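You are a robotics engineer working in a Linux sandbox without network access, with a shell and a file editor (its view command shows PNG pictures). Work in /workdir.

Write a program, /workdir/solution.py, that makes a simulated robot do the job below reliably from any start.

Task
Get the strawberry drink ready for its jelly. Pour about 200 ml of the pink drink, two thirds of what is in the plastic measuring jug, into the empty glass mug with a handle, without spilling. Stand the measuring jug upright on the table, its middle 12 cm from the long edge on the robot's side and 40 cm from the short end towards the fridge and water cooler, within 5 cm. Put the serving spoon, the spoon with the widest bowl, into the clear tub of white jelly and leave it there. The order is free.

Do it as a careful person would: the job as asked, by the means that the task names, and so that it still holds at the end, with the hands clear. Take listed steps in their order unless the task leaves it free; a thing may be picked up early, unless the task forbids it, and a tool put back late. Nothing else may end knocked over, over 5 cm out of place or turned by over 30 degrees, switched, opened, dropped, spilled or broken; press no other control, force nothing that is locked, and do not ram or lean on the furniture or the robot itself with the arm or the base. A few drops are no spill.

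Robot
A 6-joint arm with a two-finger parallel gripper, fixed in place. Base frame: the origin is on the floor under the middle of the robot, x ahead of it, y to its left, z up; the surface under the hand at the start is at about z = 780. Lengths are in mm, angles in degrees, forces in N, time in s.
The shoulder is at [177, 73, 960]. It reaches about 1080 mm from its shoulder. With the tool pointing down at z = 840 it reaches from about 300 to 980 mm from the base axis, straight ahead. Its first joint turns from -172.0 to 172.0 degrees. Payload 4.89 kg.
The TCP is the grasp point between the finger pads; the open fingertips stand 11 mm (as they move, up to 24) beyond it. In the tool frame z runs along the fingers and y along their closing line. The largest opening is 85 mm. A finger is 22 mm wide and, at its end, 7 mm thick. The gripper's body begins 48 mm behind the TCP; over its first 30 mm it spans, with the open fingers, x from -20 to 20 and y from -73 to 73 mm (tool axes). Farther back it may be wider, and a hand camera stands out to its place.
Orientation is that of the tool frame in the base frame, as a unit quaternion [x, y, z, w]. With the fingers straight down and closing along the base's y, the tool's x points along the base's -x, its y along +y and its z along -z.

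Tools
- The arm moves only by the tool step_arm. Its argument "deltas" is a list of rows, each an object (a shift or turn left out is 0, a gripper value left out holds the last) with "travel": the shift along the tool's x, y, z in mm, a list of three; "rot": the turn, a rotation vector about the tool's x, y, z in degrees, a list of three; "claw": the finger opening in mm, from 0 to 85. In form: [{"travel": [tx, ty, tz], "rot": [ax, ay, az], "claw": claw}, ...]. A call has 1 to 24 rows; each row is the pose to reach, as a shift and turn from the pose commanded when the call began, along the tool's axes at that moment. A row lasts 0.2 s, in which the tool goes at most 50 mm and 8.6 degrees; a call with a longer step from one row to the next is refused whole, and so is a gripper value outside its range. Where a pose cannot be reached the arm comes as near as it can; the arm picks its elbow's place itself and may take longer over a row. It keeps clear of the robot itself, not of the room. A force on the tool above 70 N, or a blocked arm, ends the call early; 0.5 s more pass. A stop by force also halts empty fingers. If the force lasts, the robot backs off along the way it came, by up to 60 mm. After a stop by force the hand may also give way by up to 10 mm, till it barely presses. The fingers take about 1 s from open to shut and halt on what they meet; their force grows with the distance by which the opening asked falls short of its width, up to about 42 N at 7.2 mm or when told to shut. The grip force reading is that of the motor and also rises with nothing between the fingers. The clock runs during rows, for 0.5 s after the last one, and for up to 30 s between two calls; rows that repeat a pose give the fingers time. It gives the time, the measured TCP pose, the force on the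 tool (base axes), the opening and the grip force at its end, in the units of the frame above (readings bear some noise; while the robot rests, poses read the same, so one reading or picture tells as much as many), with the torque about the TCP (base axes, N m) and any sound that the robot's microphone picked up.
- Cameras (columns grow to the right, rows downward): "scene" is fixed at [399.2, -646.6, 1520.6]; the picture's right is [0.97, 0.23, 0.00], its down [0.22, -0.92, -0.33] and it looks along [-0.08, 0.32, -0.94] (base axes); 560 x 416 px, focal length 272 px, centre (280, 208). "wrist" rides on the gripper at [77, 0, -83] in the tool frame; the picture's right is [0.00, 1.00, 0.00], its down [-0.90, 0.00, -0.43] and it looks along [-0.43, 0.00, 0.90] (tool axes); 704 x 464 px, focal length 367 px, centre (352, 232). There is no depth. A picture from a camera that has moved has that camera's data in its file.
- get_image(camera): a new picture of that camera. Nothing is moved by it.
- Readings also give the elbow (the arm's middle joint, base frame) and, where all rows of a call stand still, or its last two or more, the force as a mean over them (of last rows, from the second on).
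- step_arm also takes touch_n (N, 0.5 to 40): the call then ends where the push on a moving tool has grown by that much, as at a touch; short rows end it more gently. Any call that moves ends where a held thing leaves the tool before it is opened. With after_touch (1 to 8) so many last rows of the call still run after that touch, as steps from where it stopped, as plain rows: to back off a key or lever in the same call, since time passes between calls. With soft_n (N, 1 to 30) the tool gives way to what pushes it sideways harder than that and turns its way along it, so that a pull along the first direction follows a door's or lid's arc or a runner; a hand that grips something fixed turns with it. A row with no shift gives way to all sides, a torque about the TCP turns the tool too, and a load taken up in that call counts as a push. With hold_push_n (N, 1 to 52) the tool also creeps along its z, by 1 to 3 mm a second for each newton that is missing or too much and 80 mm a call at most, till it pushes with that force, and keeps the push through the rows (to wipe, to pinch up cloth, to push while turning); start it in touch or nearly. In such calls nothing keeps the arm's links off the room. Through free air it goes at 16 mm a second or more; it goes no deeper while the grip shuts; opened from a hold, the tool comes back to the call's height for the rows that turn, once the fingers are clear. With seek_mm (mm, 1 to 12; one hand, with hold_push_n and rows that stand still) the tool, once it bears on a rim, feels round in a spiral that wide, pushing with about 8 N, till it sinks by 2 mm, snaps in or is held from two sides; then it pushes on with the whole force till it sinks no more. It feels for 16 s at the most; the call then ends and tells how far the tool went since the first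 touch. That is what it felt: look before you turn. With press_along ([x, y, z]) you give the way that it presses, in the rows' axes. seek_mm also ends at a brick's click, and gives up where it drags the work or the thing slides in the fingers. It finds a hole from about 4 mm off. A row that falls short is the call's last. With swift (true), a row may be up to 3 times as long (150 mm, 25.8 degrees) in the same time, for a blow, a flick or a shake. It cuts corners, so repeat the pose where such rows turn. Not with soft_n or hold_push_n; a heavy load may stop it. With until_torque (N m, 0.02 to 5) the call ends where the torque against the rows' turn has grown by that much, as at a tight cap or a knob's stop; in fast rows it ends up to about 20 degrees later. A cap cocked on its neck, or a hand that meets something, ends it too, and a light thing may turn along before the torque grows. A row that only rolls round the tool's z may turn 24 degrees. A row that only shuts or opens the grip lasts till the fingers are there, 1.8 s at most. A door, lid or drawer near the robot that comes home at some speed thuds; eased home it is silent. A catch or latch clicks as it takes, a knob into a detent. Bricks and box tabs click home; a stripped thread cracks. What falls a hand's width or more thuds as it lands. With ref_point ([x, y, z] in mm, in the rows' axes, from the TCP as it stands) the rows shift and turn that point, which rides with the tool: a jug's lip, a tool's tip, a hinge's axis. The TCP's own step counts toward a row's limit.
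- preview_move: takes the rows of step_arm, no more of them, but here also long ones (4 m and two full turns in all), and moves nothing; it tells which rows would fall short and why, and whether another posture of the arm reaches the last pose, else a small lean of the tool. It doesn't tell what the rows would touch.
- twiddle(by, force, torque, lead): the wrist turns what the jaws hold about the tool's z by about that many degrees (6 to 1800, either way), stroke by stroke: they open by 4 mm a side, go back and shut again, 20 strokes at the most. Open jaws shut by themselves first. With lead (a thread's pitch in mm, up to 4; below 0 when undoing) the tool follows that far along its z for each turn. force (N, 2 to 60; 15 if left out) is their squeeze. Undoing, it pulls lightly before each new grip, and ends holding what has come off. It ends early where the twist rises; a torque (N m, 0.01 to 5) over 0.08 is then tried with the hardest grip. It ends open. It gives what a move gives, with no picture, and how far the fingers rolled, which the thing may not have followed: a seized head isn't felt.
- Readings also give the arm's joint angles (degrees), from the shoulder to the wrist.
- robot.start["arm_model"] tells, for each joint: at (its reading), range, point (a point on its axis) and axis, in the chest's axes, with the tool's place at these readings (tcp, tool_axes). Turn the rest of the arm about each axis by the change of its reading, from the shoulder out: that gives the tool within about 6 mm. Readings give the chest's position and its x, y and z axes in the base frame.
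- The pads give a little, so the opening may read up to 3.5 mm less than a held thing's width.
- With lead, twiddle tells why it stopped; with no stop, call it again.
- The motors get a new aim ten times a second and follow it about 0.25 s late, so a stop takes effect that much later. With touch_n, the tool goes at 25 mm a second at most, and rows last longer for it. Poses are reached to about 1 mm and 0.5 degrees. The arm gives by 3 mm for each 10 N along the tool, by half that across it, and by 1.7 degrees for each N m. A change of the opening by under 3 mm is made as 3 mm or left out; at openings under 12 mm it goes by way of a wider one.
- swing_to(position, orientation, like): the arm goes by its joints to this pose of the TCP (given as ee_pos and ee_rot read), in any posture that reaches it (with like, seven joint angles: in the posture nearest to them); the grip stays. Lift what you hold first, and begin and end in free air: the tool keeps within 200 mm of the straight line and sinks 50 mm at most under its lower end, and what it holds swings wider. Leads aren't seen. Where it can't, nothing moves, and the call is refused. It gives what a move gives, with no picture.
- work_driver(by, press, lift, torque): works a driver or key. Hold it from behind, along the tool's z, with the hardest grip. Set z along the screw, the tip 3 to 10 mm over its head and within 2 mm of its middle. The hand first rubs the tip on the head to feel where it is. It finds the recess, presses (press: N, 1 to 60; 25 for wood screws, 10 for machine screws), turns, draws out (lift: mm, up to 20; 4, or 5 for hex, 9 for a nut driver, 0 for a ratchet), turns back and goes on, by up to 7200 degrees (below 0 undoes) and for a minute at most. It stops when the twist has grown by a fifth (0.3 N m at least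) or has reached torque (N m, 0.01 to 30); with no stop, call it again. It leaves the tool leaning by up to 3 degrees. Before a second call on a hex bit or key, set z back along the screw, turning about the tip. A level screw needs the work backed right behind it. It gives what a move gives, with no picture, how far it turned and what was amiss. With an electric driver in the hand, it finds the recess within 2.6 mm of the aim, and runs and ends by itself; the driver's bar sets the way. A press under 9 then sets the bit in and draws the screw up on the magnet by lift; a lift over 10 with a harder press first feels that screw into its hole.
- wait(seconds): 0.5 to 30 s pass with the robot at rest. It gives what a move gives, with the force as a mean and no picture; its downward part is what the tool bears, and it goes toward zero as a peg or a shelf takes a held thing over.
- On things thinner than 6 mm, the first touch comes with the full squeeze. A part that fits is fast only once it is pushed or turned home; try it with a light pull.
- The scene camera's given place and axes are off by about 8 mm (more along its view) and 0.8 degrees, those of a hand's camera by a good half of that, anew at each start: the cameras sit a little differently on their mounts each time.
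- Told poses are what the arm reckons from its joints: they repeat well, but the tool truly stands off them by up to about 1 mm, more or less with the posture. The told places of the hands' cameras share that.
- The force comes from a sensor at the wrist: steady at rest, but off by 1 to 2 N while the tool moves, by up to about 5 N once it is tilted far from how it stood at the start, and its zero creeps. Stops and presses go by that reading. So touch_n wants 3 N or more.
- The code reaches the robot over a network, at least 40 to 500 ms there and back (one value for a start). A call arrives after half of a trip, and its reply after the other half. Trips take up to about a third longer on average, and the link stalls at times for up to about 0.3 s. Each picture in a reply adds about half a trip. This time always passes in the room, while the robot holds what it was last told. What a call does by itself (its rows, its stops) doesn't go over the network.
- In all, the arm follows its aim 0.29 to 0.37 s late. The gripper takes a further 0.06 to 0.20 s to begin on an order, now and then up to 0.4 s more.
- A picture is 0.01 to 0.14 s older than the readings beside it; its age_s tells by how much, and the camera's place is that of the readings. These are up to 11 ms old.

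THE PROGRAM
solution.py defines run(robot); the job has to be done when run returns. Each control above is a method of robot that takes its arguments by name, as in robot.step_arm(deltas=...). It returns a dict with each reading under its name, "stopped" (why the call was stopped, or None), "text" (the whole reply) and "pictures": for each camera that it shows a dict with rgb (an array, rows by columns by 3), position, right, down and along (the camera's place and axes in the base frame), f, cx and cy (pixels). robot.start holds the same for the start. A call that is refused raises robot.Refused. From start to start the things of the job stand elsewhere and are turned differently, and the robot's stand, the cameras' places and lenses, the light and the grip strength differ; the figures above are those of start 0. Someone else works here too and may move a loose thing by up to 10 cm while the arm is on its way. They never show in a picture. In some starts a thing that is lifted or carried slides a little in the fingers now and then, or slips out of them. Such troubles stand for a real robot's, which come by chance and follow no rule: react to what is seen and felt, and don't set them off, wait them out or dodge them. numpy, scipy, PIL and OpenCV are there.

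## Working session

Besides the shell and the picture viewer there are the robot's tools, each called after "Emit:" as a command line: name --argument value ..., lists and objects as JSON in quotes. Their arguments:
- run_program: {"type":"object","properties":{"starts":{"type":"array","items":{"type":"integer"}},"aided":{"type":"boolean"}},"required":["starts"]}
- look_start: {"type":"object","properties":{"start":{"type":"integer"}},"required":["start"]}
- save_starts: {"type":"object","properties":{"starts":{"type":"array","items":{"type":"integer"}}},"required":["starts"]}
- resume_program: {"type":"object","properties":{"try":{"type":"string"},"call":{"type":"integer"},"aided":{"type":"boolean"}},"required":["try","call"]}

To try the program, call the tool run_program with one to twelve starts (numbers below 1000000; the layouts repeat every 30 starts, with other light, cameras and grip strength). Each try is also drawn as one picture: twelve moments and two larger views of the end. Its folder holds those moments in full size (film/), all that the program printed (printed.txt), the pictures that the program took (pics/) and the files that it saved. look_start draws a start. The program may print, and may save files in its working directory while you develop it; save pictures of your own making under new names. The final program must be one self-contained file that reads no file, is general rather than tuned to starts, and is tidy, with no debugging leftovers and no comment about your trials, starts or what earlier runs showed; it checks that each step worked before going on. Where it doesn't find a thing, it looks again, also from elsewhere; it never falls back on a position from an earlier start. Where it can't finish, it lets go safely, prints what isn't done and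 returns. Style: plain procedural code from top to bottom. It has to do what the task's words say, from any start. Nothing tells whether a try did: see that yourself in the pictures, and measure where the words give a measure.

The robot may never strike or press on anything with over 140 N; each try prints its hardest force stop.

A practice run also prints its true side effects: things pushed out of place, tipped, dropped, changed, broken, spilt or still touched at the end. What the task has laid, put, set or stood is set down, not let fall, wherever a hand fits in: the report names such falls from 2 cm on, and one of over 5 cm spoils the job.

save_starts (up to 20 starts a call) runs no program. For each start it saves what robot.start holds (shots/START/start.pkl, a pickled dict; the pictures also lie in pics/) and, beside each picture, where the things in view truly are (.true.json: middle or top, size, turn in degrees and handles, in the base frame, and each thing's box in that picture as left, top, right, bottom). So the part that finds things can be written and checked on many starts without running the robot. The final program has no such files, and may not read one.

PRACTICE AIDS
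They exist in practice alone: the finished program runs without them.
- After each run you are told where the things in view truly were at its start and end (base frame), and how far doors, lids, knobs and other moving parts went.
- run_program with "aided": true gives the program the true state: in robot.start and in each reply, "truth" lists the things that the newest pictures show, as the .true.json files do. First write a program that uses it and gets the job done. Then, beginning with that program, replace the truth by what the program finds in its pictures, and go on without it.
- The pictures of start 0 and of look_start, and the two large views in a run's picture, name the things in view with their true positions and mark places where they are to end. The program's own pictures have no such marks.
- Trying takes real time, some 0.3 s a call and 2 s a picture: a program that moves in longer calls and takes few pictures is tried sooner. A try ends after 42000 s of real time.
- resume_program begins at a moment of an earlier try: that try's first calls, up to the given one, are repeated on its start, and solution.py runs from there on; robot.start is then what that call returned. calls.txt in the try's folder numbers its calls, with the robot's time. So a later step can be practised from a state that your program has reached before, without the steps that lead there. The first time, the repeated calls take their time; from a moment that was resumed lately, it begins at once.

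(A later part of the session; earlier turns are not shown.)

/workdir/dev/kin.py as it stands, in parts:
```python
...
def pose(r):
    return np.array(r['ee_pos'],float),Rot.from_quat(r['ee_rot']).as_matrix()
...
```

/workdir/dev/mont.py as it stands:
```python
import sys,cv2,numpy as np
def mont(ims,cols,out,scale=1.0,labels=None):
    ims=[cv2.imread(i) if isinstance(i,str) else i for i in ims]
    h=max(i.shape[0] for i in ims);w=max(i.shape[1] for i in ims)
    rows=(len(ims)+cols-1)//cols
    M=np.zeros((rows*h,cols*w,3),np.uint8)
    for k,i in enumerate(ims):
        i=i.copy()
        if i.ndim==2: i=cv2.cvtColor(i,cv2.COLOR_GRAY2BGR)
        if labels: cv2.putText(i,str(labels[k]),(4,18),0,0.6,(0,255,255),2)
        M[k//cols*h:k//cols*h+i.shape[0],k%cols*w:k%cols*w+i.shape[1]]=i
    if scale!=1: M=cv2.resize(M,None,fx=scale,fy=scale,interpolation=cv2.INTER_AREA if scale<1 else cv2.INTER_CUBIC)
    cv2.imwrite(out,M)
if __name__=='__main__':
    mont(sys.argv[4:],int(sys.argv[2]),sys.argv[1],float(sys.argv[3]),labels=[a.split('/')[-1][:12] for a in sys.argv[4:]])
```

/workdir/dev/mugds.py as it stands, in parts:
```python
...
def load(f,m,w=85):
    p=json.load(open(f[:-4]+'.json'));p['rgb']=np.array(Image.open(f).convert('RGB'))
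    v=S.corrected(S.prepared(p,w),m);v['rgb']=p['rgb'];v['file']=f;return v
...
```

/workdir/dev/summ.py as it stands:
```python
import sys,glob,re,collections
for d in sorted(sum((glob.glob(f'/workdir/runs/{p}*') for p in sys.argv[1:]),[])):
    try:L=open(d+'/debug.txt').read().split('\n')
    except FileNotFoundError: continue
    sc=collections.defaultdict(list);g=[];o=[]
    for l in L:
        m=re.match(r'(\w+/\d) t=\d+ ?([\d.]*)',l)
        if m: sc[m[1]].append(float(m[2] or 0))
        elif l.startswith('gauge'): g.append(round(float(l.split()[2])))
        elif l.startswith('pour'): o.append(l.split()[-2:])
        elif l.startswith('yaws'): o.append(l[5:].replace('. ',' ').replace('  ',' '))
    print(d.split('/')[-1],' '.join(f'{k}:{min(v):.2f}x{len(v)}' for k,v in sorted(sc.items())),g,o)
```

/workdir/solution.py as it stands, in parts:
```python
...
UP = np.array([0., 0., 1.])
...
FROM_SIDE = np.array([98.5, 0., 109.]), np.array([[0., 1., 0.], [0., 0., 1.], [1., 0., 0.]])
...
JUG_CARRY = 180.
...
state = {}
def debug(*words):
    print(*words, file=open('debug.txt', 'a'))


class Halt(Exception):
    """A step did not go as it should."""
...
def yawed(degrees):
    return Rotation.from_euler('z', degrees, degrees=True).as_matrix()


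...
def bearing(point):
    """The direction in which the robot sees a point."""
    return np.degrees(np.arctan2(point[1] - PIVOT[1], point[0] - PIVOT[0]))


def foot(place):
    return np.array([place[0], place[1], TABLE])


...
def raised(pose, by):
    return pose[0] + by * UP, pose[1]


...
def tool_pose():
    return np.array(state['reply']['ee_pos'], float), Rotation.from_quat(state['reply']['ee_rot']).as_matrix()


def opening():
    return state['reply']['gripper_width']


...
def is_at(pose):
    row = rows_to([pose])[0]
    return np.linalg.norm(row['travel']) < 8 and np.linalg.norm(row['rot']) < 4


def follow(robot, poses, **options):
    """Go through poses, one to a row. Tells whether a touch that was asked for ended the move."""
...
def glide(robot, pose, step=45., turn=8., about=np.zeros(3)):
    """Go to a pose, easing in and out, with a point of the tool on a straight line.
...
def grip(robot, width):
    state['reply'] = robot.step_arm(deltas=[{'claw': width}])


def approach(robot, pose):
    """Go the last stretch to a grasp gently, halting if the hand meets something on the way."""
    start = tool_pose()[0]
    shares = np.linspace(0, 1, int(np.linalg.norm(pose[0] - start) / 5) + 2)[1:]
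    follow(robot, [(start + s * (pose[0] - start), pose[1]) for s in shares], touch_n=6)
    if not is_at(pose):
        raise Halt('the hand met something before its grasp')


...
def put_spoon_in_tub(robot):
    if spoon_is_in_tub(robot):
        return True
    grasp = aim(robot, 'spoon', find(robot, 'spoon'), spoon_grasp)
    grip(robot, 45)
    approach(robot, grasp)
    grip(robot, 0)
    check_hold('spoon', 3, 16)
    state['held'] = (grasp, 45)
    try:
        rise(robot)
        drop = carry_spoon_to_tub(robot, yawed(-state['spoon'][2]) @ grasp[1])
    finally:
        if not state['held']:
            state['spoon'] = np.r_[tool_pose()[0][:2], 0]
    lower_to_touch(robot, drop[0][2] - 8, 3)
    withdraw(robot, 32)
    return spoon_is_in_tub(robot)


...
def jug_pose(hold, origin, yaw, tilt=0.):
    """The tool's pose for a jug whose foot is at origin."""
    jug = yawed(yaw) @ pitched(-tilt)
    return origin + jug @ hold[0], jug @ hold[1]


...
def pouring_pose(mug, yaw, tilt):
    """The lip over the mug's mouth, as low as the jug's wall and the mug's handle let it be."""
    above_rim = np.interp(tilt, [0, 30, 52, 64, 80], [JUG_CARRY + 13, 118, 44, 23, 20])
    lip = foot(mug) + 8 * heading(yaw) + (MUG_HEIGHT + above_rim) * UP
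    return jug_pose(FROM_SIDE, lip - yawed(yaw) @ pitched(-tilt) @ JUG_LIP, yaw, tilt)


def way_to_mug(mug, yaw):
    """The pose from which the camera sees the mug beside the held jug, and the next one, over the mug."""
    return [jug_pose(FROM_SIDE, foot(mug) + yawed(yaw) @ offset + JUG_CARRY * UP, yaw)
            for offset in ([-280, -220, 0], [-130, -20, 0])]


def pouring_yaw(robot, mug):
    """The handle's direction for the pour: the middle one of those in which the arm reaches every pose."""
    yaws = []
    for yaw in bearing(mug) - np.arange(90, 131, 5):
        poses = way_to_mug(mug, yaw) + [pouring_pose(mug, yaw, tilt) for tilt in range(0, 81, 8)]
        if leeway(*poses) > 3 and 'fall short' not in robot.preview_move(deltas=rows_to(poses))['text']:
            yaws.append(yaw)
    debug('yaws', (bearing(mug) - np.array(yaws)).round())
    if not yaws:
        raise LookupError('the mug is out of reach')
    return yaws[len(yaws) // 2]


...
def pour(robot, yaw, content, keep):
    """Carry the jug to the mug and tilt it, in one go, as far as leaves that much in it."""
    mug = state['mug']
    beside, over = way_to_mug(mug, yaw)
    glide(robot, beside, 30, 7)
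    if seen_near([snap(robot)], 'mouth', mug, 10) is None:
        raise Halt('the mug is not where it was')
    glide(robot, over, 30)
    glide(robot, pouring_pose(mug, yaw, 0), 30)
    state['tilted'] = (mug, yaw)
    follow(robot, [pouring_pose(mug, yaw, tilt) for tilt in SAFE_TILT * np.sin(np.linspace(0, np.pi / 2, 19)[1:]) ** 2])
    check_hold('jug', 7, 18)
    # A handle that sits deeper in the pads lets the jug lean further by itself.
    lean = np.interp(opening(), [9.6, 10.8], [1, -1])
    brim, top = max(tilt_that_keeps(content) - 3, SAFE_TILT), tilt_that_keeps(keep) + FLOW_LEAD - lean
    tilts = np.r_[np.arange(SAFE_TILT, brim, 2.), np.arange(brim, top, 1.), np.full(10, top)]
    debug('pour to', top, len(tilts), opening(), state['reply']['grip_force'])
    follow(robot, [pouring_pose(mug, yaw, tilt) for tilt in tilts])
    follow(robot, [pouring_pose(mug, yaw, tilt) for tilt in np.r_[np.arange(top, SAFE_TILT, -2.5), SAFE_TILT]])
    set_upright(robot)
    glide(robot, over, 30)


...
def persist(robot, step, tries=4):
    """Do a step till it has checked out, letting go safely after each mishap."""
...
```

Emit:
resume_program --try "046_start19" --call 81 --aided true

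```text
start 19: the program ran to its end; ended at 204 s after 266 calls; force stops 0; side effects: none; picture: runs/049_start19/film.png
truly, at the start (base frame, mm): measuring jug middle [469.0, -366.0, 852.0], turned 102.0 degrees; glass mug middle [294.0, -507.0, 846.0], turned -66.0 degrees; serving spoon middle [114.0, -749.0, 791.0], turned -24.0 degrees; clear plastic tub middle [703.0, -626.0, 812.0], turned -130.0 degrees
truly, at the end (base frame, mm): measuring jug middle [614.0, -258.0, 852.0], turned -151.0 degrees; glass mug middle [294.0, -507.0, 846.0], turned -66.0 degrees; table front strip top [371.0, -513.0, 780.0], turned -135.0 degrees; serving spoon middle [722.0, -570.0, 833.0], turned -130.0 degrees; clear plastic tub middle [703.0, -626.0, 812.0], turned -130.0 degrees; milk powder sachet middle [926.0, -261.0, 786.0], turned -127.0 degrees
420 -28 ####lllllllllll l###..llll..lll
420 -48 ####lllllllllll l..#..llll..lll
420 -68 ####lllllllllll l..#.lllll..lll
450 -28 #####llllllllll #######..##..ll
450 -48 #####llllllllll ....###..##..ll
450 -68 #####llllllllll ....###..##..ll
480 -28 ######lllllllll ###########..ll
480 -48 ######lllllllll ....#######..ll
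480 -68 ######lllllllll ......#####..ll
510 -28 #######llllllll ###########..ll
510 -48 #######llllllll #..########..ll
510 -68 #######llllllll .......####..ll
560 -28 ########lllllll ###########..ll
560 -48 ########lllllll ###########..ll
560 -68 ########lllllll ......#####..ll
```

```bash
cd /workdir; cp dev/solution_v5.py solution.py; python3 - <<'E'
s=open('solution.py').read()
def rep(a,b):
    global s
    assert s.count(a)==1,a
    s=s.replace(a,b)
rep('''def approach(robot, pose):
    """Go the last stretch to a grasp gently, halting if the hand meets something on the way."""
    start = tool_pose()[0]
    shares = np.linspace(0, 1, int(np.linalg.norm(pose[0] - start) / 5) + 2)[1:]
    follow(robot, [(start + s * (pose[0] - start), pose[1]) for s in shares], touch_n=6)
    if not is_at(pose):
        raise Halt('the hand met something before its grasp')
''','''def take(robot, pose):
    """Go the last stretch to a grasp gently and shut the fingers, halting if they meet something on the way."""
    start = tool_pose()[0]
    shares = np.linspace(0, 1, int(np.linalg.norm(pose[0] - start) / 5) + 2)[1:]
    follow(robot, [(start + s * (pose[0] - start), pose[1]) for s in shares], touch_n=6)
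    if is_at(pose):
        grip(robot, 0)
    debug('take', opening(), (tool_pose()[0] - pose[0]).round(1), state['reply']['wrist_force'])
    if not is_at(pose):
        raise Halt('the hand met something beside its grasp')
''')
assert s.count("    approach(robot, grasp)\n    grip(robot, 0)\n")==3
s=s.replace("    approach(robot, grasp)\n    grip(robot, 0)\n","    take(robot, grasp)\n")
rep('''    return [jug_pose(FROM_SIDE, foot(mug) + yawed(yaw) @ offset + JUG_CARRY * UP, yaw)
            for offset in ([-280, -220, 0], [-130, -20, 0])]
''','''    return [jug_pose(FROM_SIDE, foot(mug) + yawed(way) @ offset + JUG_CARRY * UP, way)
            for way, offset in ((bearing(mug) - 105, [-280, -220, 0]), (yaw, [-130, -20, 0]))]
''')
rep("np.arange(90, 131, 5)","np.arange(90, 141, 5)")
rep("    glide(robot, over, 30)\n    glide(robot, pouring_pose(mug, yaw, 0), 30)","    glide(robot, over, 30, 7)\n    glide(robot, pouring_pose(mug, yaw, 0), 30)")
open('solution.py','w').write(s)
E
cp solution.py dev/solution_v5.py; cat runs/027_start8/calls.txt | sed -n 26,45p; cat runs/027_start8/printed.txt | head -30 | cut -c1-200
```

```text
26 61.6 s get_image
27 65.6 s step_arm
28 67.7 s step_arm
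29 68.0 s get_image
30 70.1 s step_arm
31 72.9 s step_arm
32 75.0 s step_arm
33 76.9 s step_arm
34 79.5 s step_arm
35 81.8 s step_arm
36 84.2 s step_arm
37 87.8 s step_arm
38 88.1 s get_image
39 91.9 s step_arm
40 92.1 s get_image
41 97.2 s step_arm
42 97.5 s get_image
43 101.3 s step_arm
44 101.5 s get_image
45 105.2 s step_arm
DEBUG goal [ 694.28643094 -184.2192268   135.22206571] (np.float64(0.7117002538705747), np.float64(0.591558593657745)) [ 0.31314576  6.39573651 -7.69914814  0.25119413  0.17874312 -0.48127184]
DEBUG seen mug 0.49 [ 495.  -373.2   -1.5] n=2 t=40.0
DEBUG seen tub 0.83 [ 814.7 -631.9   44.9] n=2 t=49.9
DEBUG seen spoon 0.68 [ 113.1 -679.3  241.6] n=2 t=61.4
DEBUG seen spoon 0.73 [ 114.  -679.7  240.7] n=1 t=67.7
put_spoon_in_tub: stopped in row 8: the held thing left the tool; the commanded pose is now the measured one
DEBUG seen tub 0.83 [ 814.8 -631.7   44.9] n=2 t=91.9
DEBUG seen spoon 0.42 [ 196.2 -565.5  220.2] n=2 t=101.3
DEBUG seen spoon 0.42 [ 196.8 -564.8  220.3] n=2 t=109.3
DEBUG seen spoon 0.35 [ 780.7 -571.8  232.4] n=2 t=118.9
DEBUG seen spoon 0.50 [ 862.6 -738.4   50.3] n=2 t=126.9
DEBUG seen spoon 0.60 [ 215.3 -549.9  224.5] n=2 t=175.9
DEBUG seen spoon 0.51 [ 225.9 -543.9  228.7] n=1 t=180.3
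put_spoon_in_tub: the spoon is not where it was
DEBUG seen tub 0.83 [ 814.9 -631.7   45. ] n=2 t=196.1
DEBUG seen spoon 0.58 [ 215.9 -549.2  224.5] n=2 t=205.0
DEBUG seen spoon 0.53 [ 224.7 -545.2  228.9] n=1 t=209.4
put_spoon_in_tub: the spoon is not where it was
DEBUG seen tub 0.83 [ 815.1 -631.8   44.9] n=2 t=225.2
DEBUG seen spoon 0.58 [ 215.6 -549.5  224.6] n=2 t=234.1
DEBUG seen spoon 0.51 [ 226.2 -543.6  228.7] n=1 t=238.6
put_spoon_in_tub: the spoon is not where it was
DEBUG seen mug 0.47 [ 4.950e+02 -3.735e+02  1.000e-01] n=2 t=253.6
DEBUG seen jug 0.61 [ 639.3 -299.7   26.9] n=2 t=261.7
DEBUG seen jug 0.73 [ 640.  -301.    26.9] n=1 t=267.7
DEBUG hold 0.80 sag 1.5 w 20.4 f 25.1
DEBUG hold 0.55 sag -0.2 w 20.4 f 24.8
DEBUG seen mug 0.47 [ 4.952e+02 -3.729e+02  2.000e-01] n=1 t=284.2
DEBUG mug [ 4.95158809e+02 -3.72897720e+02  1.77231412e-01] [ 4.94986479e+02 -3.73523360e+02  8.70128741e-02] 0.46898153943423015
DEBUG hold 0.60 sag 0.8 w 20.4 f 25.0
```

```bash
cd /workdir; cat > dev/exp_spoon.py <<'E'


def run(robot):
    state.clear()
    state.update(reply=robot.start, mount=np.zeros(6), held=None, shortfall=0.)
    persist(robot, get_bearings)
    print(persist(robot, put_spoon_in_tub, 4))
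E
cat dev/solution_v5.py dev/exp_spoon.py > solution.py
```

```text
(no output)
```

Emit:
resume_program --try "027_start8" --call 38 --aided true

```text
start 8: the program ran to its end; ended at 205 s after 46 calls; force stops 0; side effects: none; picture: runs/050_start8/film.png
truly, at the start (base frame, mm): measuring jug middle [651.0, -293.0, 852.0], turned 27.0 degrees; glass mug middle [502.0, -394.0, 846.0], turned -61.0 degrees; table front strip top [442.0, -442.0, 780.0], turned -135.0 degrees; serving spoon middle [112.0, -679.0, 791.0], turned -119.0 degrees; clear plastic tub middle [814.0, -632.0, 812.0], turned 45.0 degrees
truly, at the end (base frame, mm): measuring jug middle [651.0, -293.0, 852.0], turned 27.0 degrees; glass mug middle [502.0, -394.0, 846.0], turned -61.0 degrees; table front strip top [442.0, -442.0, 780.0], turned -135.0 degrees; serving spoon middle [829.0, -598.0, 826.0], turned -132.0 degrees; clear plastic tub middle [814.0, -632.0, 812.0], turned 45.0 degrees; artificial flower bunch middle [496.0, -768.0, 877.0], turned -135.0 degrees; coconut jelly middle [814.0, -633.0, 790.0]; woven flower basket middle [511.0, -772.0, 826.0], turned -135.0 degrees; golden syrup bottle flip lid middle [1068.0, -714.0, 951.0], turned to -0.0 degrees (shut 0.0, open 150.0)
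truly, parts that move: golden syrup bottle flip lid turns from 0 (shut) to 150 (open) degrees: -0 at the start, -0 to -0 on the way, -0 at the end
True
```

```bash
cd /workdir; cp dev/solution_v5.py solution.py; cat runs/050_start8/debug.txt; ls runs/050_start8/pics | grep png | tr '\n' ' '
```

```text
goal [ 694.4 -183.9 -134.8] mount [0.5, 6.5, -7.7, 0.3, 0.2, -0.5]
survey mug 0.41 [ 495. -373.    3.]
mug/2 t=130 0.44@494,-372,1
survey tub 0.78 [ 816. -632.   45.]
tub/2 t=140 0.83@815,-632,45 0.47
jelly [np.float64(0.0), np.float64(0.0)]
survey spoon 0.66 [ 214. -557.  228.]
spoon/2 t=158 0.71@214,-557,-132 0.39
spoon/1 t=165 0.66@213,-557,-132 0.39
take 10.7 [ 0.2  0.3 -0.4] [-0.3, -0.6, 0.3]
tub/1 t=181 0.79@816,-632,45 0.41
tub/2 t=204 0.79@815,-632,45 0.43
jelly [np.float64(2353.5), np.float64(1899.0)]
050_wrist.png 053_wrist.png 055_wrist.png 058_wrist.png 060_wrist.png 063_wrist.png 065_wrist.png 068_wrist.png 071_wrist.png 073_wrist.png 076_wrist.png 078_wrist.png 081_wrist.png 083_wrist.png 087_wrist.png 094_wrist.png 105_wrist.png 107_wrist.png 
```

```bash
cd /workdir; P=runs/050_start8/pics; python3 dev/mont.py view/a.png 2 0.8 $P/087_wrist.png $P/094_wrist.png $P/105_wrist.png $P/107_wrist.png
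```

```text
(no output)
```

View /workdir/view/a.png

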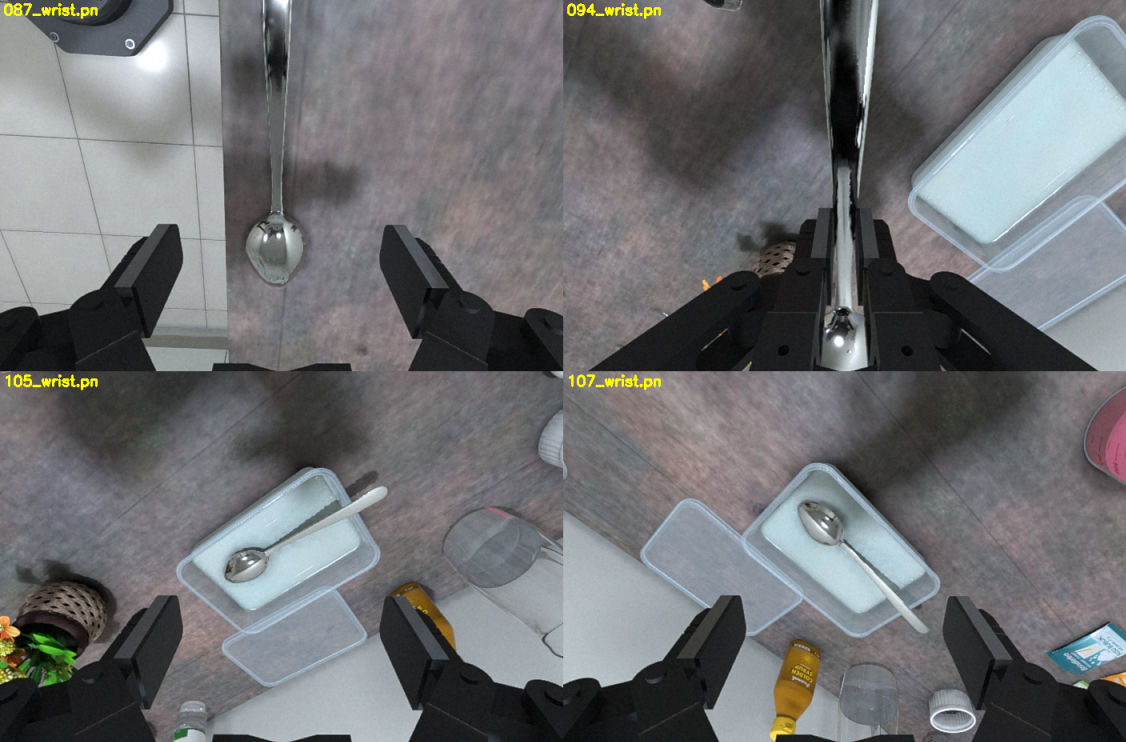

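Emit:
run_program --starts '[13,43,76,79,61,62]'

```text
start 13: the program ran to its end; ended at 302 s after 146 calls; force stops 0; side effects: none; picture: runs/051_start13/film.png
truly, at the start (base frame, mm): measuring jug middle [745.0, -198.0, 852.0], turned 119.0 degrees; glass mug middle [519.0, -445.0, 846.0], turned 19.0 degrees; table front strip top [442.0, -442.0, 780.0], turned -135.0 degrees; serving spoon middle [280.0, -631.0, 791.0], turned 108.0 degrees; clear plastic tub middle [661.0, -633.0, 812.0], turned -49.0 degrees
truly, at the end (base frame, mm): measuring jug middle [688.0, -188.0, 852.0], turned -150.0 degrees; glass mug middle [519.0, -445.0, 846.0], turned 19.0 degrees; table front strip top [442.0, -442.0, 780.0], turned -135.0 degrees; serving spoon middle [683.0, -660.0, 831.0], turned 132.0 degrees; clear plastic tub middle [661.0, -633.0, 812.0], turned -49.0 degrees; artificial flower bunch middle [496.0, -768.0, 877.0], turned -135.0 degrees; coconut jelly middle [660.0, -634.0, 790.0]; woven flower basket middle [511.0, -772.0, 826.0], turned -135.0 degrees
truly, parts that move: dial turns from 0 (shut) to 355 (open) degrees: 0 at the start, 0 to 0 on the way, 0 at the end
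put_spoon_in_tub: the fingers do not hold the spoon

start 43: the program ran to its end; ended at 264 s after 124 calls; force stops 0; side effects: none; picture: runs/051_start43/film.png
truly, at the start (base frame, mm): measuring jug middle [745.0, -198.0, 852.0], turned 119.0 degrees; glass mug middle [519.0, -445.0, 846.0], turned 19.0 degrees; table front strip top [442.0, -442.0, 780.0], turned -135.0 degrees; serving spoon middle [280.0, -631.0, 791.0], turned 108.0 degrees; clear plastic tub middle [661.0, -633.0, 812.0], turned -49.0 degrees
truly, at the end (base frame, mm): measuring jug middle [687.0, -187.0, 852.0], turned -151.0 degrees; glass mug middle [519.0, -445.0, 846.0], turned 19.0 degrees; table front strip top [442.0, -442.0, 780.0], turned -135.0 degrees; serving spoon middle [682.0, -659.0, 831.0], turned 132.0 degrees; clear plastic tub middle [661.0, -633.0, 812.0], turned -49.0 degrees; artificial flower bunch middle [496.0, -768.0, 877.0], turned -135.0 degrees; coconut jelly middle [660.0, -634.0, 790.0]; woven flower basket middle [511.0, -772.0, 826.0], turned -135.0 degrees
truly, parts that move: golden syrup bottle flip lid turns from 0 (shut) to 150 (open) degrees: -0 at the start, -0 to -0 on the way, -0 at the end

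start 76: the program ran to its end; ended at 266 s after 125 calls; force stops 0; side effects: none; picture: runs/051_start76/film.png
truly, at the start (base frame, mm): measuring jug middle [584.0, -194.0, 852.0], turned 28.0 degrees; glass mug middle [318.0, -468.0, 846.0], turned -68.0 degrees; table front strip top [371.0, -442.0, 780.0], turned -135.0 degrees; serving spoon middle [103.0, -676.0, 791.0], turned -76.0 degrees; clear plastic tub middle [599.0, -579.0, 812.0], turned -95.0 degrees; artificial flower bunch middle [425.0, -768.0, 877.0], turned -135.0 degrees
truly, at the end (base frame, mm): measuring jug middle [613.0, -186.0, 852.0], turned -150.0 degrees; glass mug middle [318.0, -468.0, 846.0], turned -68.0 degrees; table front strip top [371.0, -442.0, 780.0], turned -135.0 degrees; serving spoon middle [587.0, -544.0, 832.0], turned -94.0 degrees; clear plastic tub middle [599.0, -579.0, 812.0], turned -95.0 degrees; artificial flower bunch middle [425.0, -768.0, 877.0], turned -135.0 degrees
truly, parts that move: dial turns from 0 (shut) to 355 (open) degrees: 0 at the start, 0 to 0 on the way, 0 at the end

start 79: the program ran to its end; ended at 272 s after 128 calls; force stops 0; side effects: none; picture: runs/051_start79/film.png
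truly, at the start (base frame, mm): measuring jug middle [469.0, -366.0, 852.0], turned 102.0 degrees; glass mug middle [294.0, -507.0, 846.0], turned -66.0 degrees; table front strip top [371.0, -513.0, 780.0], turned -135.0 degrees; serving spoon middle [114.0, -749.0, 791.0], turned -24.0 degrees; clear plastic tub middle [703.0, -626.0, 812.0], turned -130.0 degrees
truly, at the end (base frame, mm): measuring jug middle [616.0, -259.0, 852.0], turned -150.0 degrees; glass mug middle [294.0, -507.0, 846.0], turned -66.0 degrees; serving spoon middle [727.0, -569.0, 833.0], turned -129.0 degrees; clear plastic tub middle [703.0, -626.0, 812.0], turned -130.0 degrees
truly, parts that move: dial turns from 0 (shut) to 355 (open) degrees: 0 at the start, 0 to 0 on the way, 0 at the end; golden syrup bottle flip lid turns from 0 (shut) to 150 (open) degrees: -0 at the start, -0 to -0 on the way, -0 at the end

start 61: the program ran to its end; ended at 291 s after 146 calls; force stops 0; side effects: none; picture: runs/051_start61/film.png
truly, at the start (base frame, mm): measuring jug middle [684.0, -205.0, 852.0], turned 123.0 degrees; glass mug middle [510.0, -283.0, 846.0], turned -34.0 degrees; table front strip top [442.0, -442.0, 780.0], turned -135.0 degrees; serving spoon middle [301.0, -564.0, 791.0], turned 112.0 degrees; clear plastic tub middle [624.0, -552.0, 812.0], turned -74.0 degrees
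truly, at the end (base frame, mm): measuring jug middle [689.0, -183.0, 852.0], turned 135.0 degrees; glass mug middle [510.0, -283.0, 846.0], turned -34.0 degrees; table front strip top [442.0, -442.0, 780.0], turned -135.0 degrees; serving spoon middle [622.0, -588.0, 831.0], turned 107.0 degrees; clear plastic tub middle [624.0, -553.0, 812.0], turned -74.0 degrees

start 62: the program ran to its end; ended at 390 s after 168 calls; force stops 0; side effects: flower basket tipped; flower basket was pushed out of place; picture: runs/051_start62/film.png
truly, at the start (base frame, mm): measuring jug middle [719.0, -114.0, 852.0], turned 51.0 degrees; glass mug middle [410.0, -359.0, 846.0], turned 44.0 degrees; serving spoon middle [440.0, -608.0, 791.0], turned 55.0 degrees; clear plastic tub middle [715.0, -612.0, 812.0], turned 38.0 degrees
truly, at the end (base frame, mm): measuring jug middle [687.0, -185.0, 852.0], turned -152.0 degrees; glass mug middle [410.0, -359.0, 846.0], turned 44.0 degrees; serving spoon middle [727.0, -572.0, 831.0], turned -144.0 degrees; clear plastic tub middle [715.0, -612.0, 812.0], turned 38.0 degrees
put_spoon_in_tub: the hand met something beside its grasp
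put_spoon_in_tub: stopped in row 5: the held thing left the tool; the commanded pose is now the measured one
```

```bash
cd /workdir; python3 dev/summ.py 051; grep -h -E "take|TROUBLE|survey mug" runs/051_*/debug.txt; cat runs/051_*/printed.txt
```

```text
051_start13 jug/1:0.44x5 jug/2:0.68x3 mouth/1:0.58x1 mug/2:0.34x2 spoon/1:0.49x2 spoon/2:0.56x3 tub/1:0.73x1 tub/2:0.76x3 [304, 92] ['[ 90 95 100 105 110 115 120 125 130 135 140.]', ['10.5', '37.1']]
051_start43 jug/1:0.54x5 jug/2:0.74x3 mouth/1:0.71x1 mug/2:0.45x2 spoon/1:0.62x1 spoon/2:0.74x1 tub/1:0.82x1 tub/2:0.80x2 [299, 94] ['[ 90 95 100 105 110 115 120 125 130 135 140.]', ['10.7', '28.4']]
051_start61 jug/1:0.49x6 jug/2:0.73x4 mouth/1:0.73x1 mug/2:0.50x3 spoon/1:0.69x1 spoon/2:0.76x1 tub/1:0.80x1 tub/2:0.82x2 [304, 98] ['[ 90 95 100 105 110 115 120 125 130 135 140.]', ['10.5', '40.2']]
051_start62 jug/1:0.56x5 jug/2:0.67x3 mouth/1:0.72x1 mug/2:0.49x2 spoon/1:0.62x3 spoon/2:0.60x4 tub/1:0.78x1 tub/2:0.83x4 [299, 88] ['[105 110 115 120 125 130 135 140.]', ['10.4', '29.3']]
051_start76 jug/1:0.51x5 jug/2:0.63x3 mouth/1:0.67x1 mug/2:0.41x2 spoon/1:0.68x1 spoon/2:0.62x1 tub/1:0.81x1 tub/2:0.81x2 [295, 82] ['[120 125 130 135 140.]', ['10.5', '19.2']]
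051_start79 jug/1:0.52x5 jug/2:0.75x3 mouth/1:0.73x1 mug/2:0.45x2 spoon/1:0.59x2 spoon/2:0.63x1 tub/1:0.78x1 tub/2:0.84x2 [304, 106] ['[120 125 130 135 140.]', ['11.2', '26.1']]
survey mug 0.34 [ 498. -453.   -5.]
take 0.0 [ 0.  -0.4  0.3] [0.2, 0.1, 0.7]
TROUBLE 84.0 the fingers do not hold the spoon
take 10.5 [-0.1 -0.1  0.2] [-0.5, 0.4, 1.6]
take 21.3 [ 0.4 -0.5 -0.4] [-1.1, -0.8, 0.4]
take 10.5 [ 0.5  0.1 -0.9] [-1.2, 0.8, -2.3]
survey mug 0.40 [ 500. -453.   -1.]
take 10.7 [0.5 0.3 0.2] [0.0, 0.5, 0.0]
take 20.7 [-0.1  0.2  0. ] [-0.5, 0.9, 1.2]
take 10.7 [0.2 0.2 0. ] [1.9, -3.4, 2.3]
survey mug 0.45 [ 490. -272.    3.]
take 10.5 [0.5 0.5 0.4] [-0.3, 0.3, 0.1]
take 21.2 [ 0.3  0.2 -0.4] [0.4, -1.3, -0.2]
take 10.8 [0.7 0.5 0.1] [0.4, 1.0, 0.1]
take 21.2 [ 0.3  0.5 -0.6] [-1.5, 0.4, -0.6]
survey mug 0.47 [ 393. -378.    1.]
take 45.2 [ 0.4 -0.3 12.2] [-1.5, 0.9, 3.4]
TROUBLE 87.7 the hand met something beside its grasp
take 10.8 [-0.2 -0.2  0. ] [-0.4, -0.1, -1.4]
TROUBLE 140.5 stopped in row 5: the held thing left the tool; the commanded pose is now the measured one
take 10.8 [ 0.2  0.1 -0.2] [-0.4, 0.0, -1.4]
take 20.9 [-0.2  0.3 -0.2] [-1.7, 0.2, 1.3]
take 10.8 [0.6 0.  0. ] [-1.8, -2.1, -2.6]
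survey mug 0.38 [ 311. -445.   -1.]
take 10.8 [-0.4 -0.5  0. ] [0.2, -0.3, 0.3]
take 20.8 [ 0.8 -0.  -0.1] [0.7, 0.1, 0.0]
take 10.8 [ 0.8  0.4 -0.2] [-1.4, 0.9, 0.4]
survey mug 0.41 [ 288. -486.    1.]
take 8.5 [ 0.8 -0.6 -0.1] [0.7, 0.2, 0.1]
take 20.4 [ 0.  -0.1  0.4] [0.0, 1.4, 0.6]
take 10.9 [-0.1  0.3  0.1] [2.3, 0.2, 2.5]
put_spoon_in_tub: the fingers do not hold the spoon
put_spoon_in_tub: the hand met something beside its grasp
put_spoon_in_tub: stopped in row 5: the held thing left the tool; the commanded pose is now the measured one
```

```bash
cd /workdir; cat runs/051_start62/debug.txt; sed -n 26,100p runs/051_start62/calls.txt | tr '\n' ';'; ls runs/051_start62/pics | grep png | tr '\n' ' '
```

```text
goal [ 693.5 -184.1 -135. ] mount [4.5, -1.0, -4.1, 0.4, 0.1, 0.6]
survey mug 0.47 [ 393. -378.    1.]
mug/2 t=42 0.49@392,-378,3 0.10
survey tub 0.81 [ 716. -613.   39.]
tub/2 t=52 0.85@714,-611,38 0.50
jelly [np.float64(0.0), np.float64(0.0)]
survey spoon 0.68 [ 441. -607.   55.]
spoon/2 t=71 0.74@441,-608,55 0.32
spoon/1 t=79 0.69@441,-608,55 0.20
take 45.2 [ 0.4 -0.3 12.2] [-1.5, 0.9, 3.4]
TROUBLE 87.7 the hand met something beside its grasp
tub/2 t=103 0.86@714,-611,38 0.50
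jelly [np.float64(0.0), np.float64(0.0)]
spoon/2 t=111 0.60@438,-677,53 0.32
spoon/2 t=118 0.60@438,-676,54 0.33
spoon/1 t=127 0.62@439,-677,54 0.34
take 10.8 [-0.2 -0.2  0. ] [-0.4, -0.1, -1.4]
TROUBLE 140.5 stopped in row 5: the held thing left the tool; the commanded pose is now the measured one
tub/2 t=155 0.87@714,-611,38 0.51
jelly [np.float64(0.0), np.float64(0.0)]
spoon/2 t=163 0.63@433,-678,56
spoon/1 t=169 0.62@431,-681,56 0.29
take 10.8 [ 0.2  0.1 -0.2] [-0.4, 0.0, -1.4]
tub/1 t=186 0.78@716,-611,38 0.53
tub/2 t=212 0.83@714,-611,38 0.47
jelly [np.float64(3260.25), np.float64(2697.75)]
survey jug 0.60 [ 711. -126.   51.]
jug/2 t=222 0.67@710,-126,51 0.25
jug/1 t=232 0.79@711,-127,51 0.19
take 20.9 [-0.2  0.3 -0.2] [-1.7, 0.2, 1.3]
jug/2 t=271 0.78@703,-178,-150 0.16
mug/2 t=280 0.50@394,-375,1 0.08
jug/1 t=290 0.61@702,-177,-150 0.12
gauge 39.95 299.387050190018
yaws [105. 110. 115. 120. 125. 130. 135. 140.]
jug/1 t=300 0.56@705,-178,-146
jug/1 t=302 0.57@699,-180,-148
take 10.8 [0.6 0.  0. ] [-1.8, -2.1, -2.6]
mouth/1 t=317 0.72@395,-371,-2
pour to 72.38837730601769 31 10.4 29.3
jug/1 t=369 0.60@700,-177,-152 0.12
gauge 14.2 88.22286816252547
jug/2 t=385 0.75@700,-178,-152 0.14
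pink 0.7630529403686523 0.09246182441711426
26 71.0 s get_image;27 77.0 s step_arm;28 79.2 s step_arm;29 79.6 s get_image;30 82.5 s step_arm;31 87.7 s step_arm;32 89.3 s step_arm;33 91.8 s step_arm;34 94.0 s step_arm;35 95.8 s step_arm;36 98.7 s step_arm;37 99.0 s get_image;38 103.0 s step_arm;39 103.4 s get_image;40 106.4 s step_arm;41 106.7 s get_image;42 110.7 s step_arm;43 111.0 s get_image;44 113.9 s step_arm;45 114.2 s get_image;46 118.3 s step_arm;47 118.6 s get_image;48 124.5 s step_arm;49 126.7 s step_arm;50 127.0 s get_image;51 130.1 s step_arm;52 135.1 s step_arm;53 137.2 s step_arm;54 139.2 s step_arm;55 140.5 s step_arm;56 142.1 s step_arm;57 144.5 s step_arm;58 146.0 s step_arm;59 148.0 s step_arm;60 151.1 s step_arm;61 151.4 s get_image;62 155.4 s step_arm;63 155.8 s get_image;64 158.8 s step_arm;65 159.2 s get_image;66 163.2 s step_arm;67 163.6 s get_image;68 166.8 s step_arm;69 169.1 s step_arm;70 169.4 s get_image;71 172.2 s step_arm;72 177.5 s step_arm;73 179.5 s step_arm;74 182.8 s step_arm;75 185.6 s step_arm;76 186.0 s get_image;77 191.4 s step_arm;78 194.1 s step_arm;79 197.1 s step_arm;80 198.7 s step_arm;81 201.3 s step_arm;82 203.4 s step_arm;83 205.4 s step_arm;84 208.1 s step_arm;85 208.4 s get_image;86 212.4 s step_arm;87 212.7 s get_image;88 217.9 s step_arm;89 218.3 s get_image;90 222.3 s step_arm;91 222.7 s get_image;92 226.9 s step_arm;93 230.8 s step_arm;94 232.4 s step_arm;95 232.8 s get_image;96 235.0 s step_arm;97 240.0 s step_arm;98 242.1 s step_arm;99 243.9 s step_arm;100 248.5 s step_arm;000_scene.png 000_wrist.png 002_wrist.png 005_wrist.png 007_wrist.png 010_wrist.png 012_wrist.png 015_wrist.png 017_wrist.png 020_wrist.png 022_wrist.png 025_wrist.png 027_wrist.png 030_wrist.png 032_wrist.png 036_wrist.png 047_wrist.png 050_wrist.png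 053_wrist.png 055_wrist.png 058_wrist.png 060_wrist.png 064_wrist.png 077_wrist.png 080_wrist.png 082_wrist.png 084_wrist.png 088_wrist.png 095_wrist.png 106_wrist.png 108_wrist.png 111_wrist.png 113_wrist.png 118_wrist.png 135_wrist.png 138_wrist.png 140_wrist.png 142_wrist.png 147_wrist.png 161_wrist.png 163_wrist.png 170_wrist.png 190_wrist.png 195_wrist.png 198_wrist.png 200_wrist.png 
```

View /workdir/runs/051_start62/film.png

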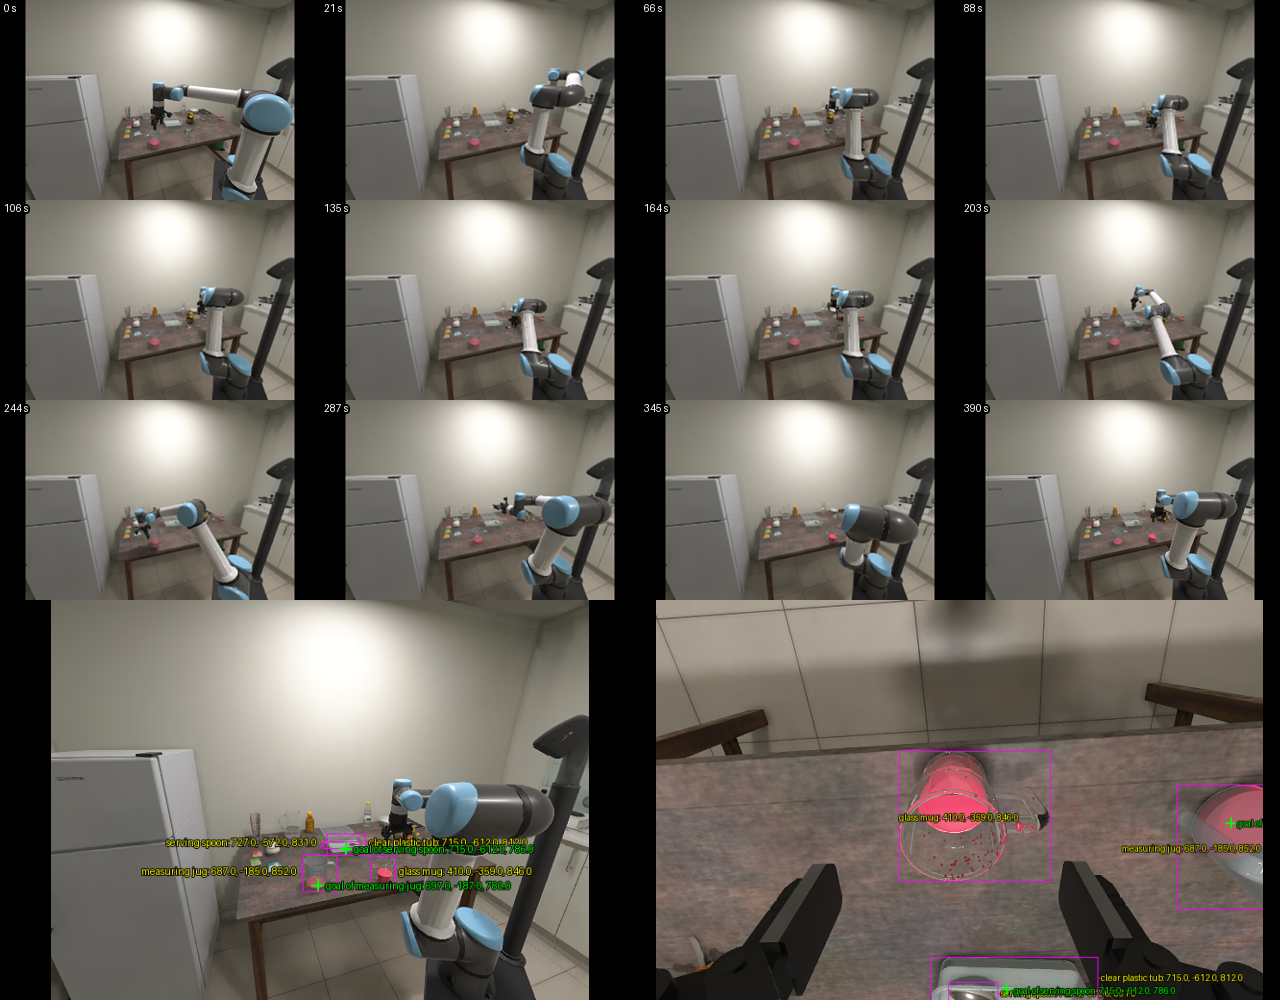

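```bash
cd /workdir; P=runs/051_start62/pics; python3 dev/mont.py view/a.png 3 0.8 $P/032_wrist.png $P/036_wrist.png $P/060_wrist.png $P/064_wrist.png $P/077_wrist.png $P/082_wrist.png $P/084_wrist.png $P/088_wrist.png $P/095_wrist.png
```

```text
(no output)
```

View /workdir/view/a.png

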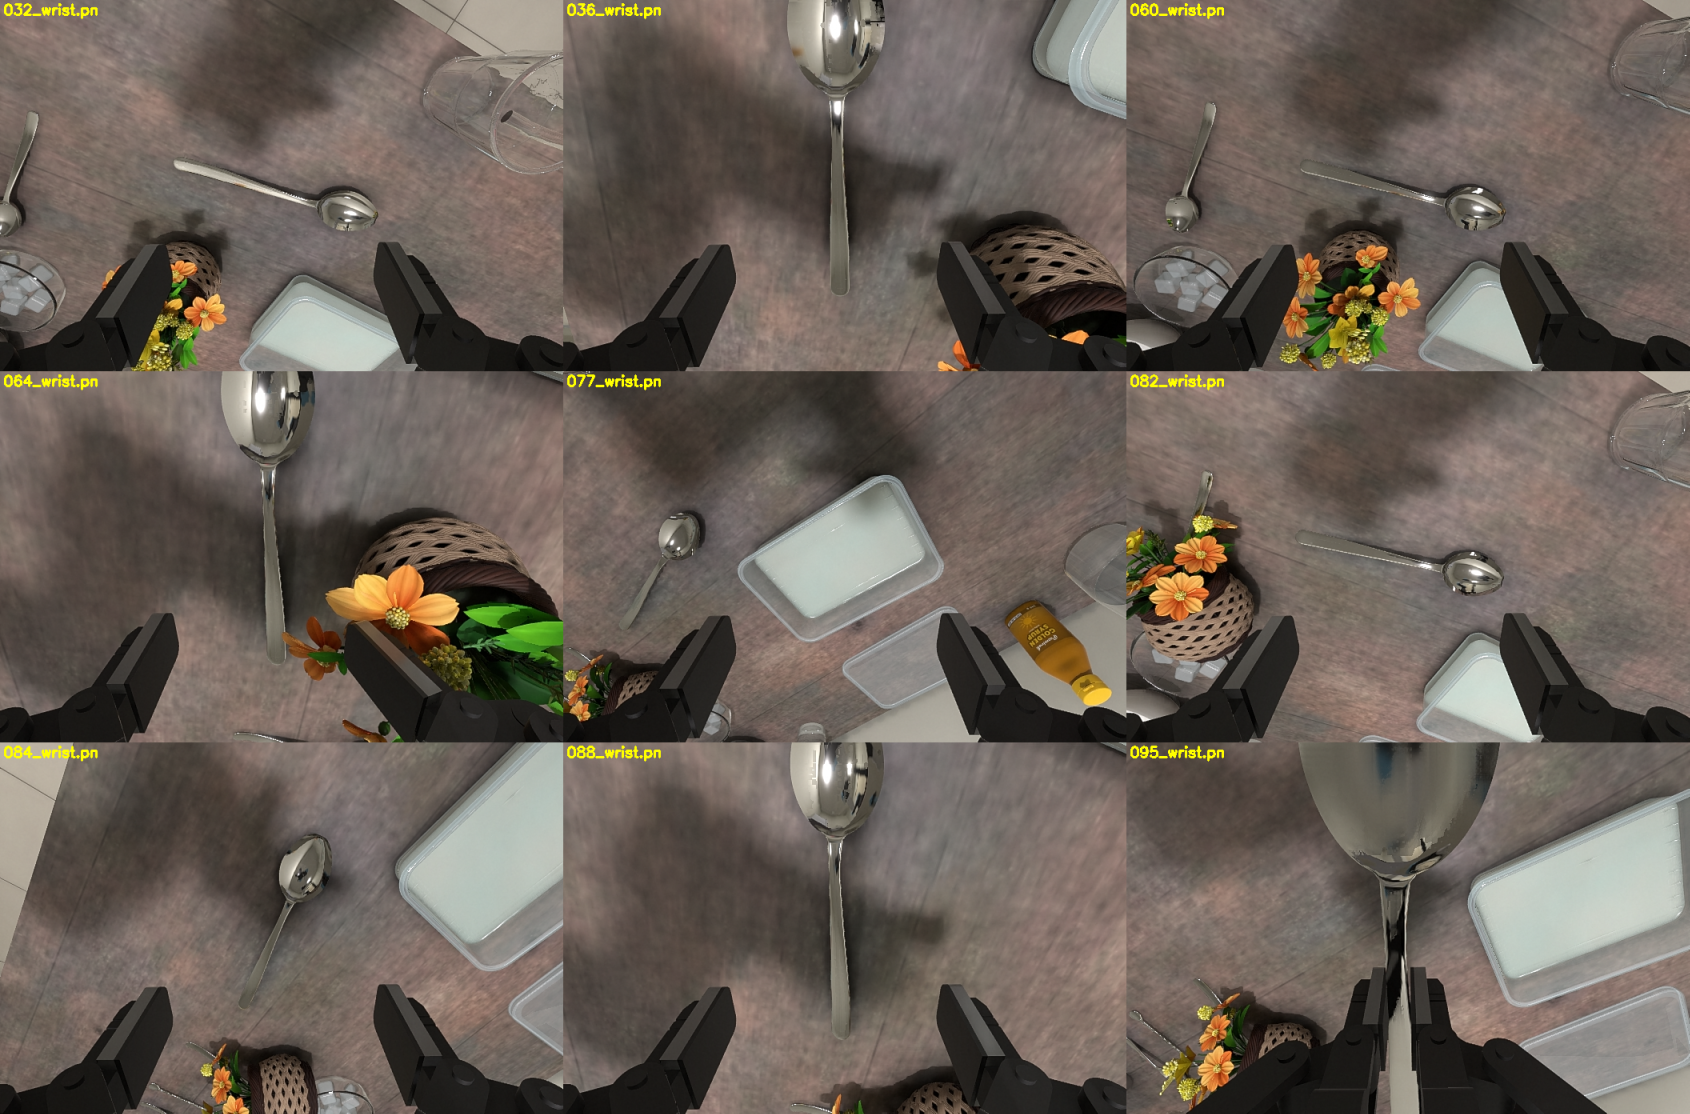

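```bash
cd /workdir; python3 - <<'E'
import json,glob,numpy as np
seen={}
for s in range(20):
    T={}
    for f in glob.glob(f'shots/{s}/pics/*.true.json'):
        J=json.load(open(f));L=J if isinstance(J,list) else J.get('things',J)
        for t in L: T[t['name']]=t;seen.setdefault(t['name'],(s,t))
    c=lambda n:np.array(T[n].get('centre',T[n].get('top')))[:2] if n in T else None
    b=c('artificial flower bunch');sp=c('serving spoon')
    if b is not None and sp is not None:
        y=np.radians(T['serving spoon']['yaw']);R=np.array([[np.cos(y),-np.sin(y)],[np.sin(y),np.cos(y)]])
        print(s,'flowers in spoon frame',((b-sp)@R).round(),'mug',((c('glass mug')-sp)@R).round(),'tub',((c('clear plastic tub')-sp)@R).round(),'tub-fl',np.linalg.norm(b-c('clear plastic tub')).round(),'mug-fl',np.linalg.norm(b-c('glass mug')).round())
for n,(s,t) in seen.items(): print(s,n,t.get('centre',t.get('top')),t.get('size'),t.get('foot_top_z'))
E
cat > dev/exp_fl.py <<'E'


def run(robot):
    state.clear()
    state.update(reply=robot.start, mount=np.zeros(6), held=None, shortfall=0.)
    def tell(tag):
        r = robot.get_image(camera='scene')
        print(tag, tool_pose()[0].round(), opening(), state['reply']['wrist_force'], [(t['name'][:12], t['centre'], t.get('tilt')) for t in r['truth'] if 'basket' in t['name'] or 'serving' in t['name']])
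    tell('start')
    grip(robot, 45)
    tell('45')
    grasp = raised(tool_pose(), -100)
    for h in (60, 30, 0):
        follow(robot, [raised(grasp, h + d) for d in (25, 20, 15, 10, 5, 0)], touch_n=6)
        tell(h)
    grip(robot, 0)
    tell('shut')
    for h in (30, 60, 90, 120, 160):
        glide(robot, raised(grasp, h), 10)
        tell(h)
E
cat dev/solution_v5.py dev/exp_fl.py > solution.py
```

```text
0 measuring jug [700.0, -307.0, 852.0] [173.0, 120.0, 145.0] [780.0, 925.0]
0 glass mug [525.0, -467.0, 846.0] [137.0, 88.0, 132.0] [780.0, 912.0]
0 table front strip [442.0, -513.0, 780.0] [1120.0, 240.0] None
0 serving spoon [170.0, -806.0, 791.0] [268.0, 57.0, 21.0] [780.0, 802.0]
0 clear plastic tub [666.0, -644.0, 812.0] [251.0, 178.0, 64.0] [780.0, 844.0]
```

Emit:
resume_program --try "051_start62" --call 50 --aided true

```text
start 62: the program crashed; ended at 145 s after 13 calls; force stops 0; side effects: flower basket tipped; flower basket was pushed out of place; picture: runs/052_start62/film.png
truly, at the start (base frame, mm): measuring jug middle [719.0, -114.0, 852.0], turned 51.0 degrees; glass mug middle [410.0, -359.0, 846.0], turned 44.0 degrees; serving spoon middle [440.0, -608.0, 791.0], turned 55.0 degrees; clear plastic tub middle [715.0, -612.0, 812.0], turned 38.0 degrees
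truly, at the end (base frame, mm): measuring jug middle [719.0, -114.0, 852.0], turned 51.0 degrees; glass mug middle [410.0, -359.0, 846.0], turned 44.0 degrees; serving spoon middle [431.0, -676.0, 791.0], turned 54.0 degrees; clear plastic tub middle [715.0, -612.0, 812.0], turned 38.0 degrees; artificial flower bunch middle [387.0, -807.0, 843.0], turned 99.0 degrees; coconut jelly middle [716.0, -613.0, 790.0]
start [ 439. -677.  910.] 84.4 [-1.4, 2.6, 6.9] [('serving spoo', [438.0, -677.0, 791.0], 11), ('woven flower', [507.0, -769.0, 830.0], 6)]
45 [ 439. -677.  906.] 45.5 [-1.1, 0.6, -0.4] [('serving spoo', [438.0, -677.0, 791.0], 11), ('woven flower', [509.0, -786.0, 837.0], 20)]
60 [ 438. -677.  865.] 45.5 [-1.1, -0.8, -1.0] [('serving spoo', [440.0, -679.0, 791.0], 17), ('woven flower', [434.0, -837.0, 836.0], 77)]
30 [ 439. -678.  836.] 45.5 [-0.6, -0.3, -0.8] [('serving spoo', [440.0, -679.0, 791.0], 17), ('woven flower', [435.0, -836.0, 836.0], 77)]
0 [ 439. -677.  806.] 45.5 [-1.0, -0.4, -0.9] [('serving spoo', [440.0, -679.0, 791.0], 17), ('woven flower', [435.0, -836.0, 836.0], 77)]
shut [ 439. -677.  807.] 10.4 [-1.0, -0.5, -0.9] [('serving spoo', [438.0, -678.0, 791.0], 3), ('woven flower', [435.0, -836.0, 836.0], 77)]
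Traceback (most recent call last):
  File "solution.py", line 990, in run
    glide(robot, raised(grasp, h), 10)
    ~~~~~^^^^^^^^^^^^^^^^^^^^^^^^^^^^^
  File "solution.py", line 219, in glide
    follow(robot, [within_reach((start + s * (end - start) - r @ about, r)) for s, r in zip(shares, turns)])
    ~~~~~~^^^^^^^^^^^^^^^^^^^^^^^^^^^^^^^^^^^^^^^^^^^^^^^^^^^^^^^^^^^^^^^^^^^^^^^^^^^^^^^^^^^^^^^^^^^^^^^^^^
  File "solution.py", line 189, in follow
    raise Halt(stopped)
<run_path>.Halt: stopped in row 4: the held thing left the tool; the commanded pose is now the measured one
```

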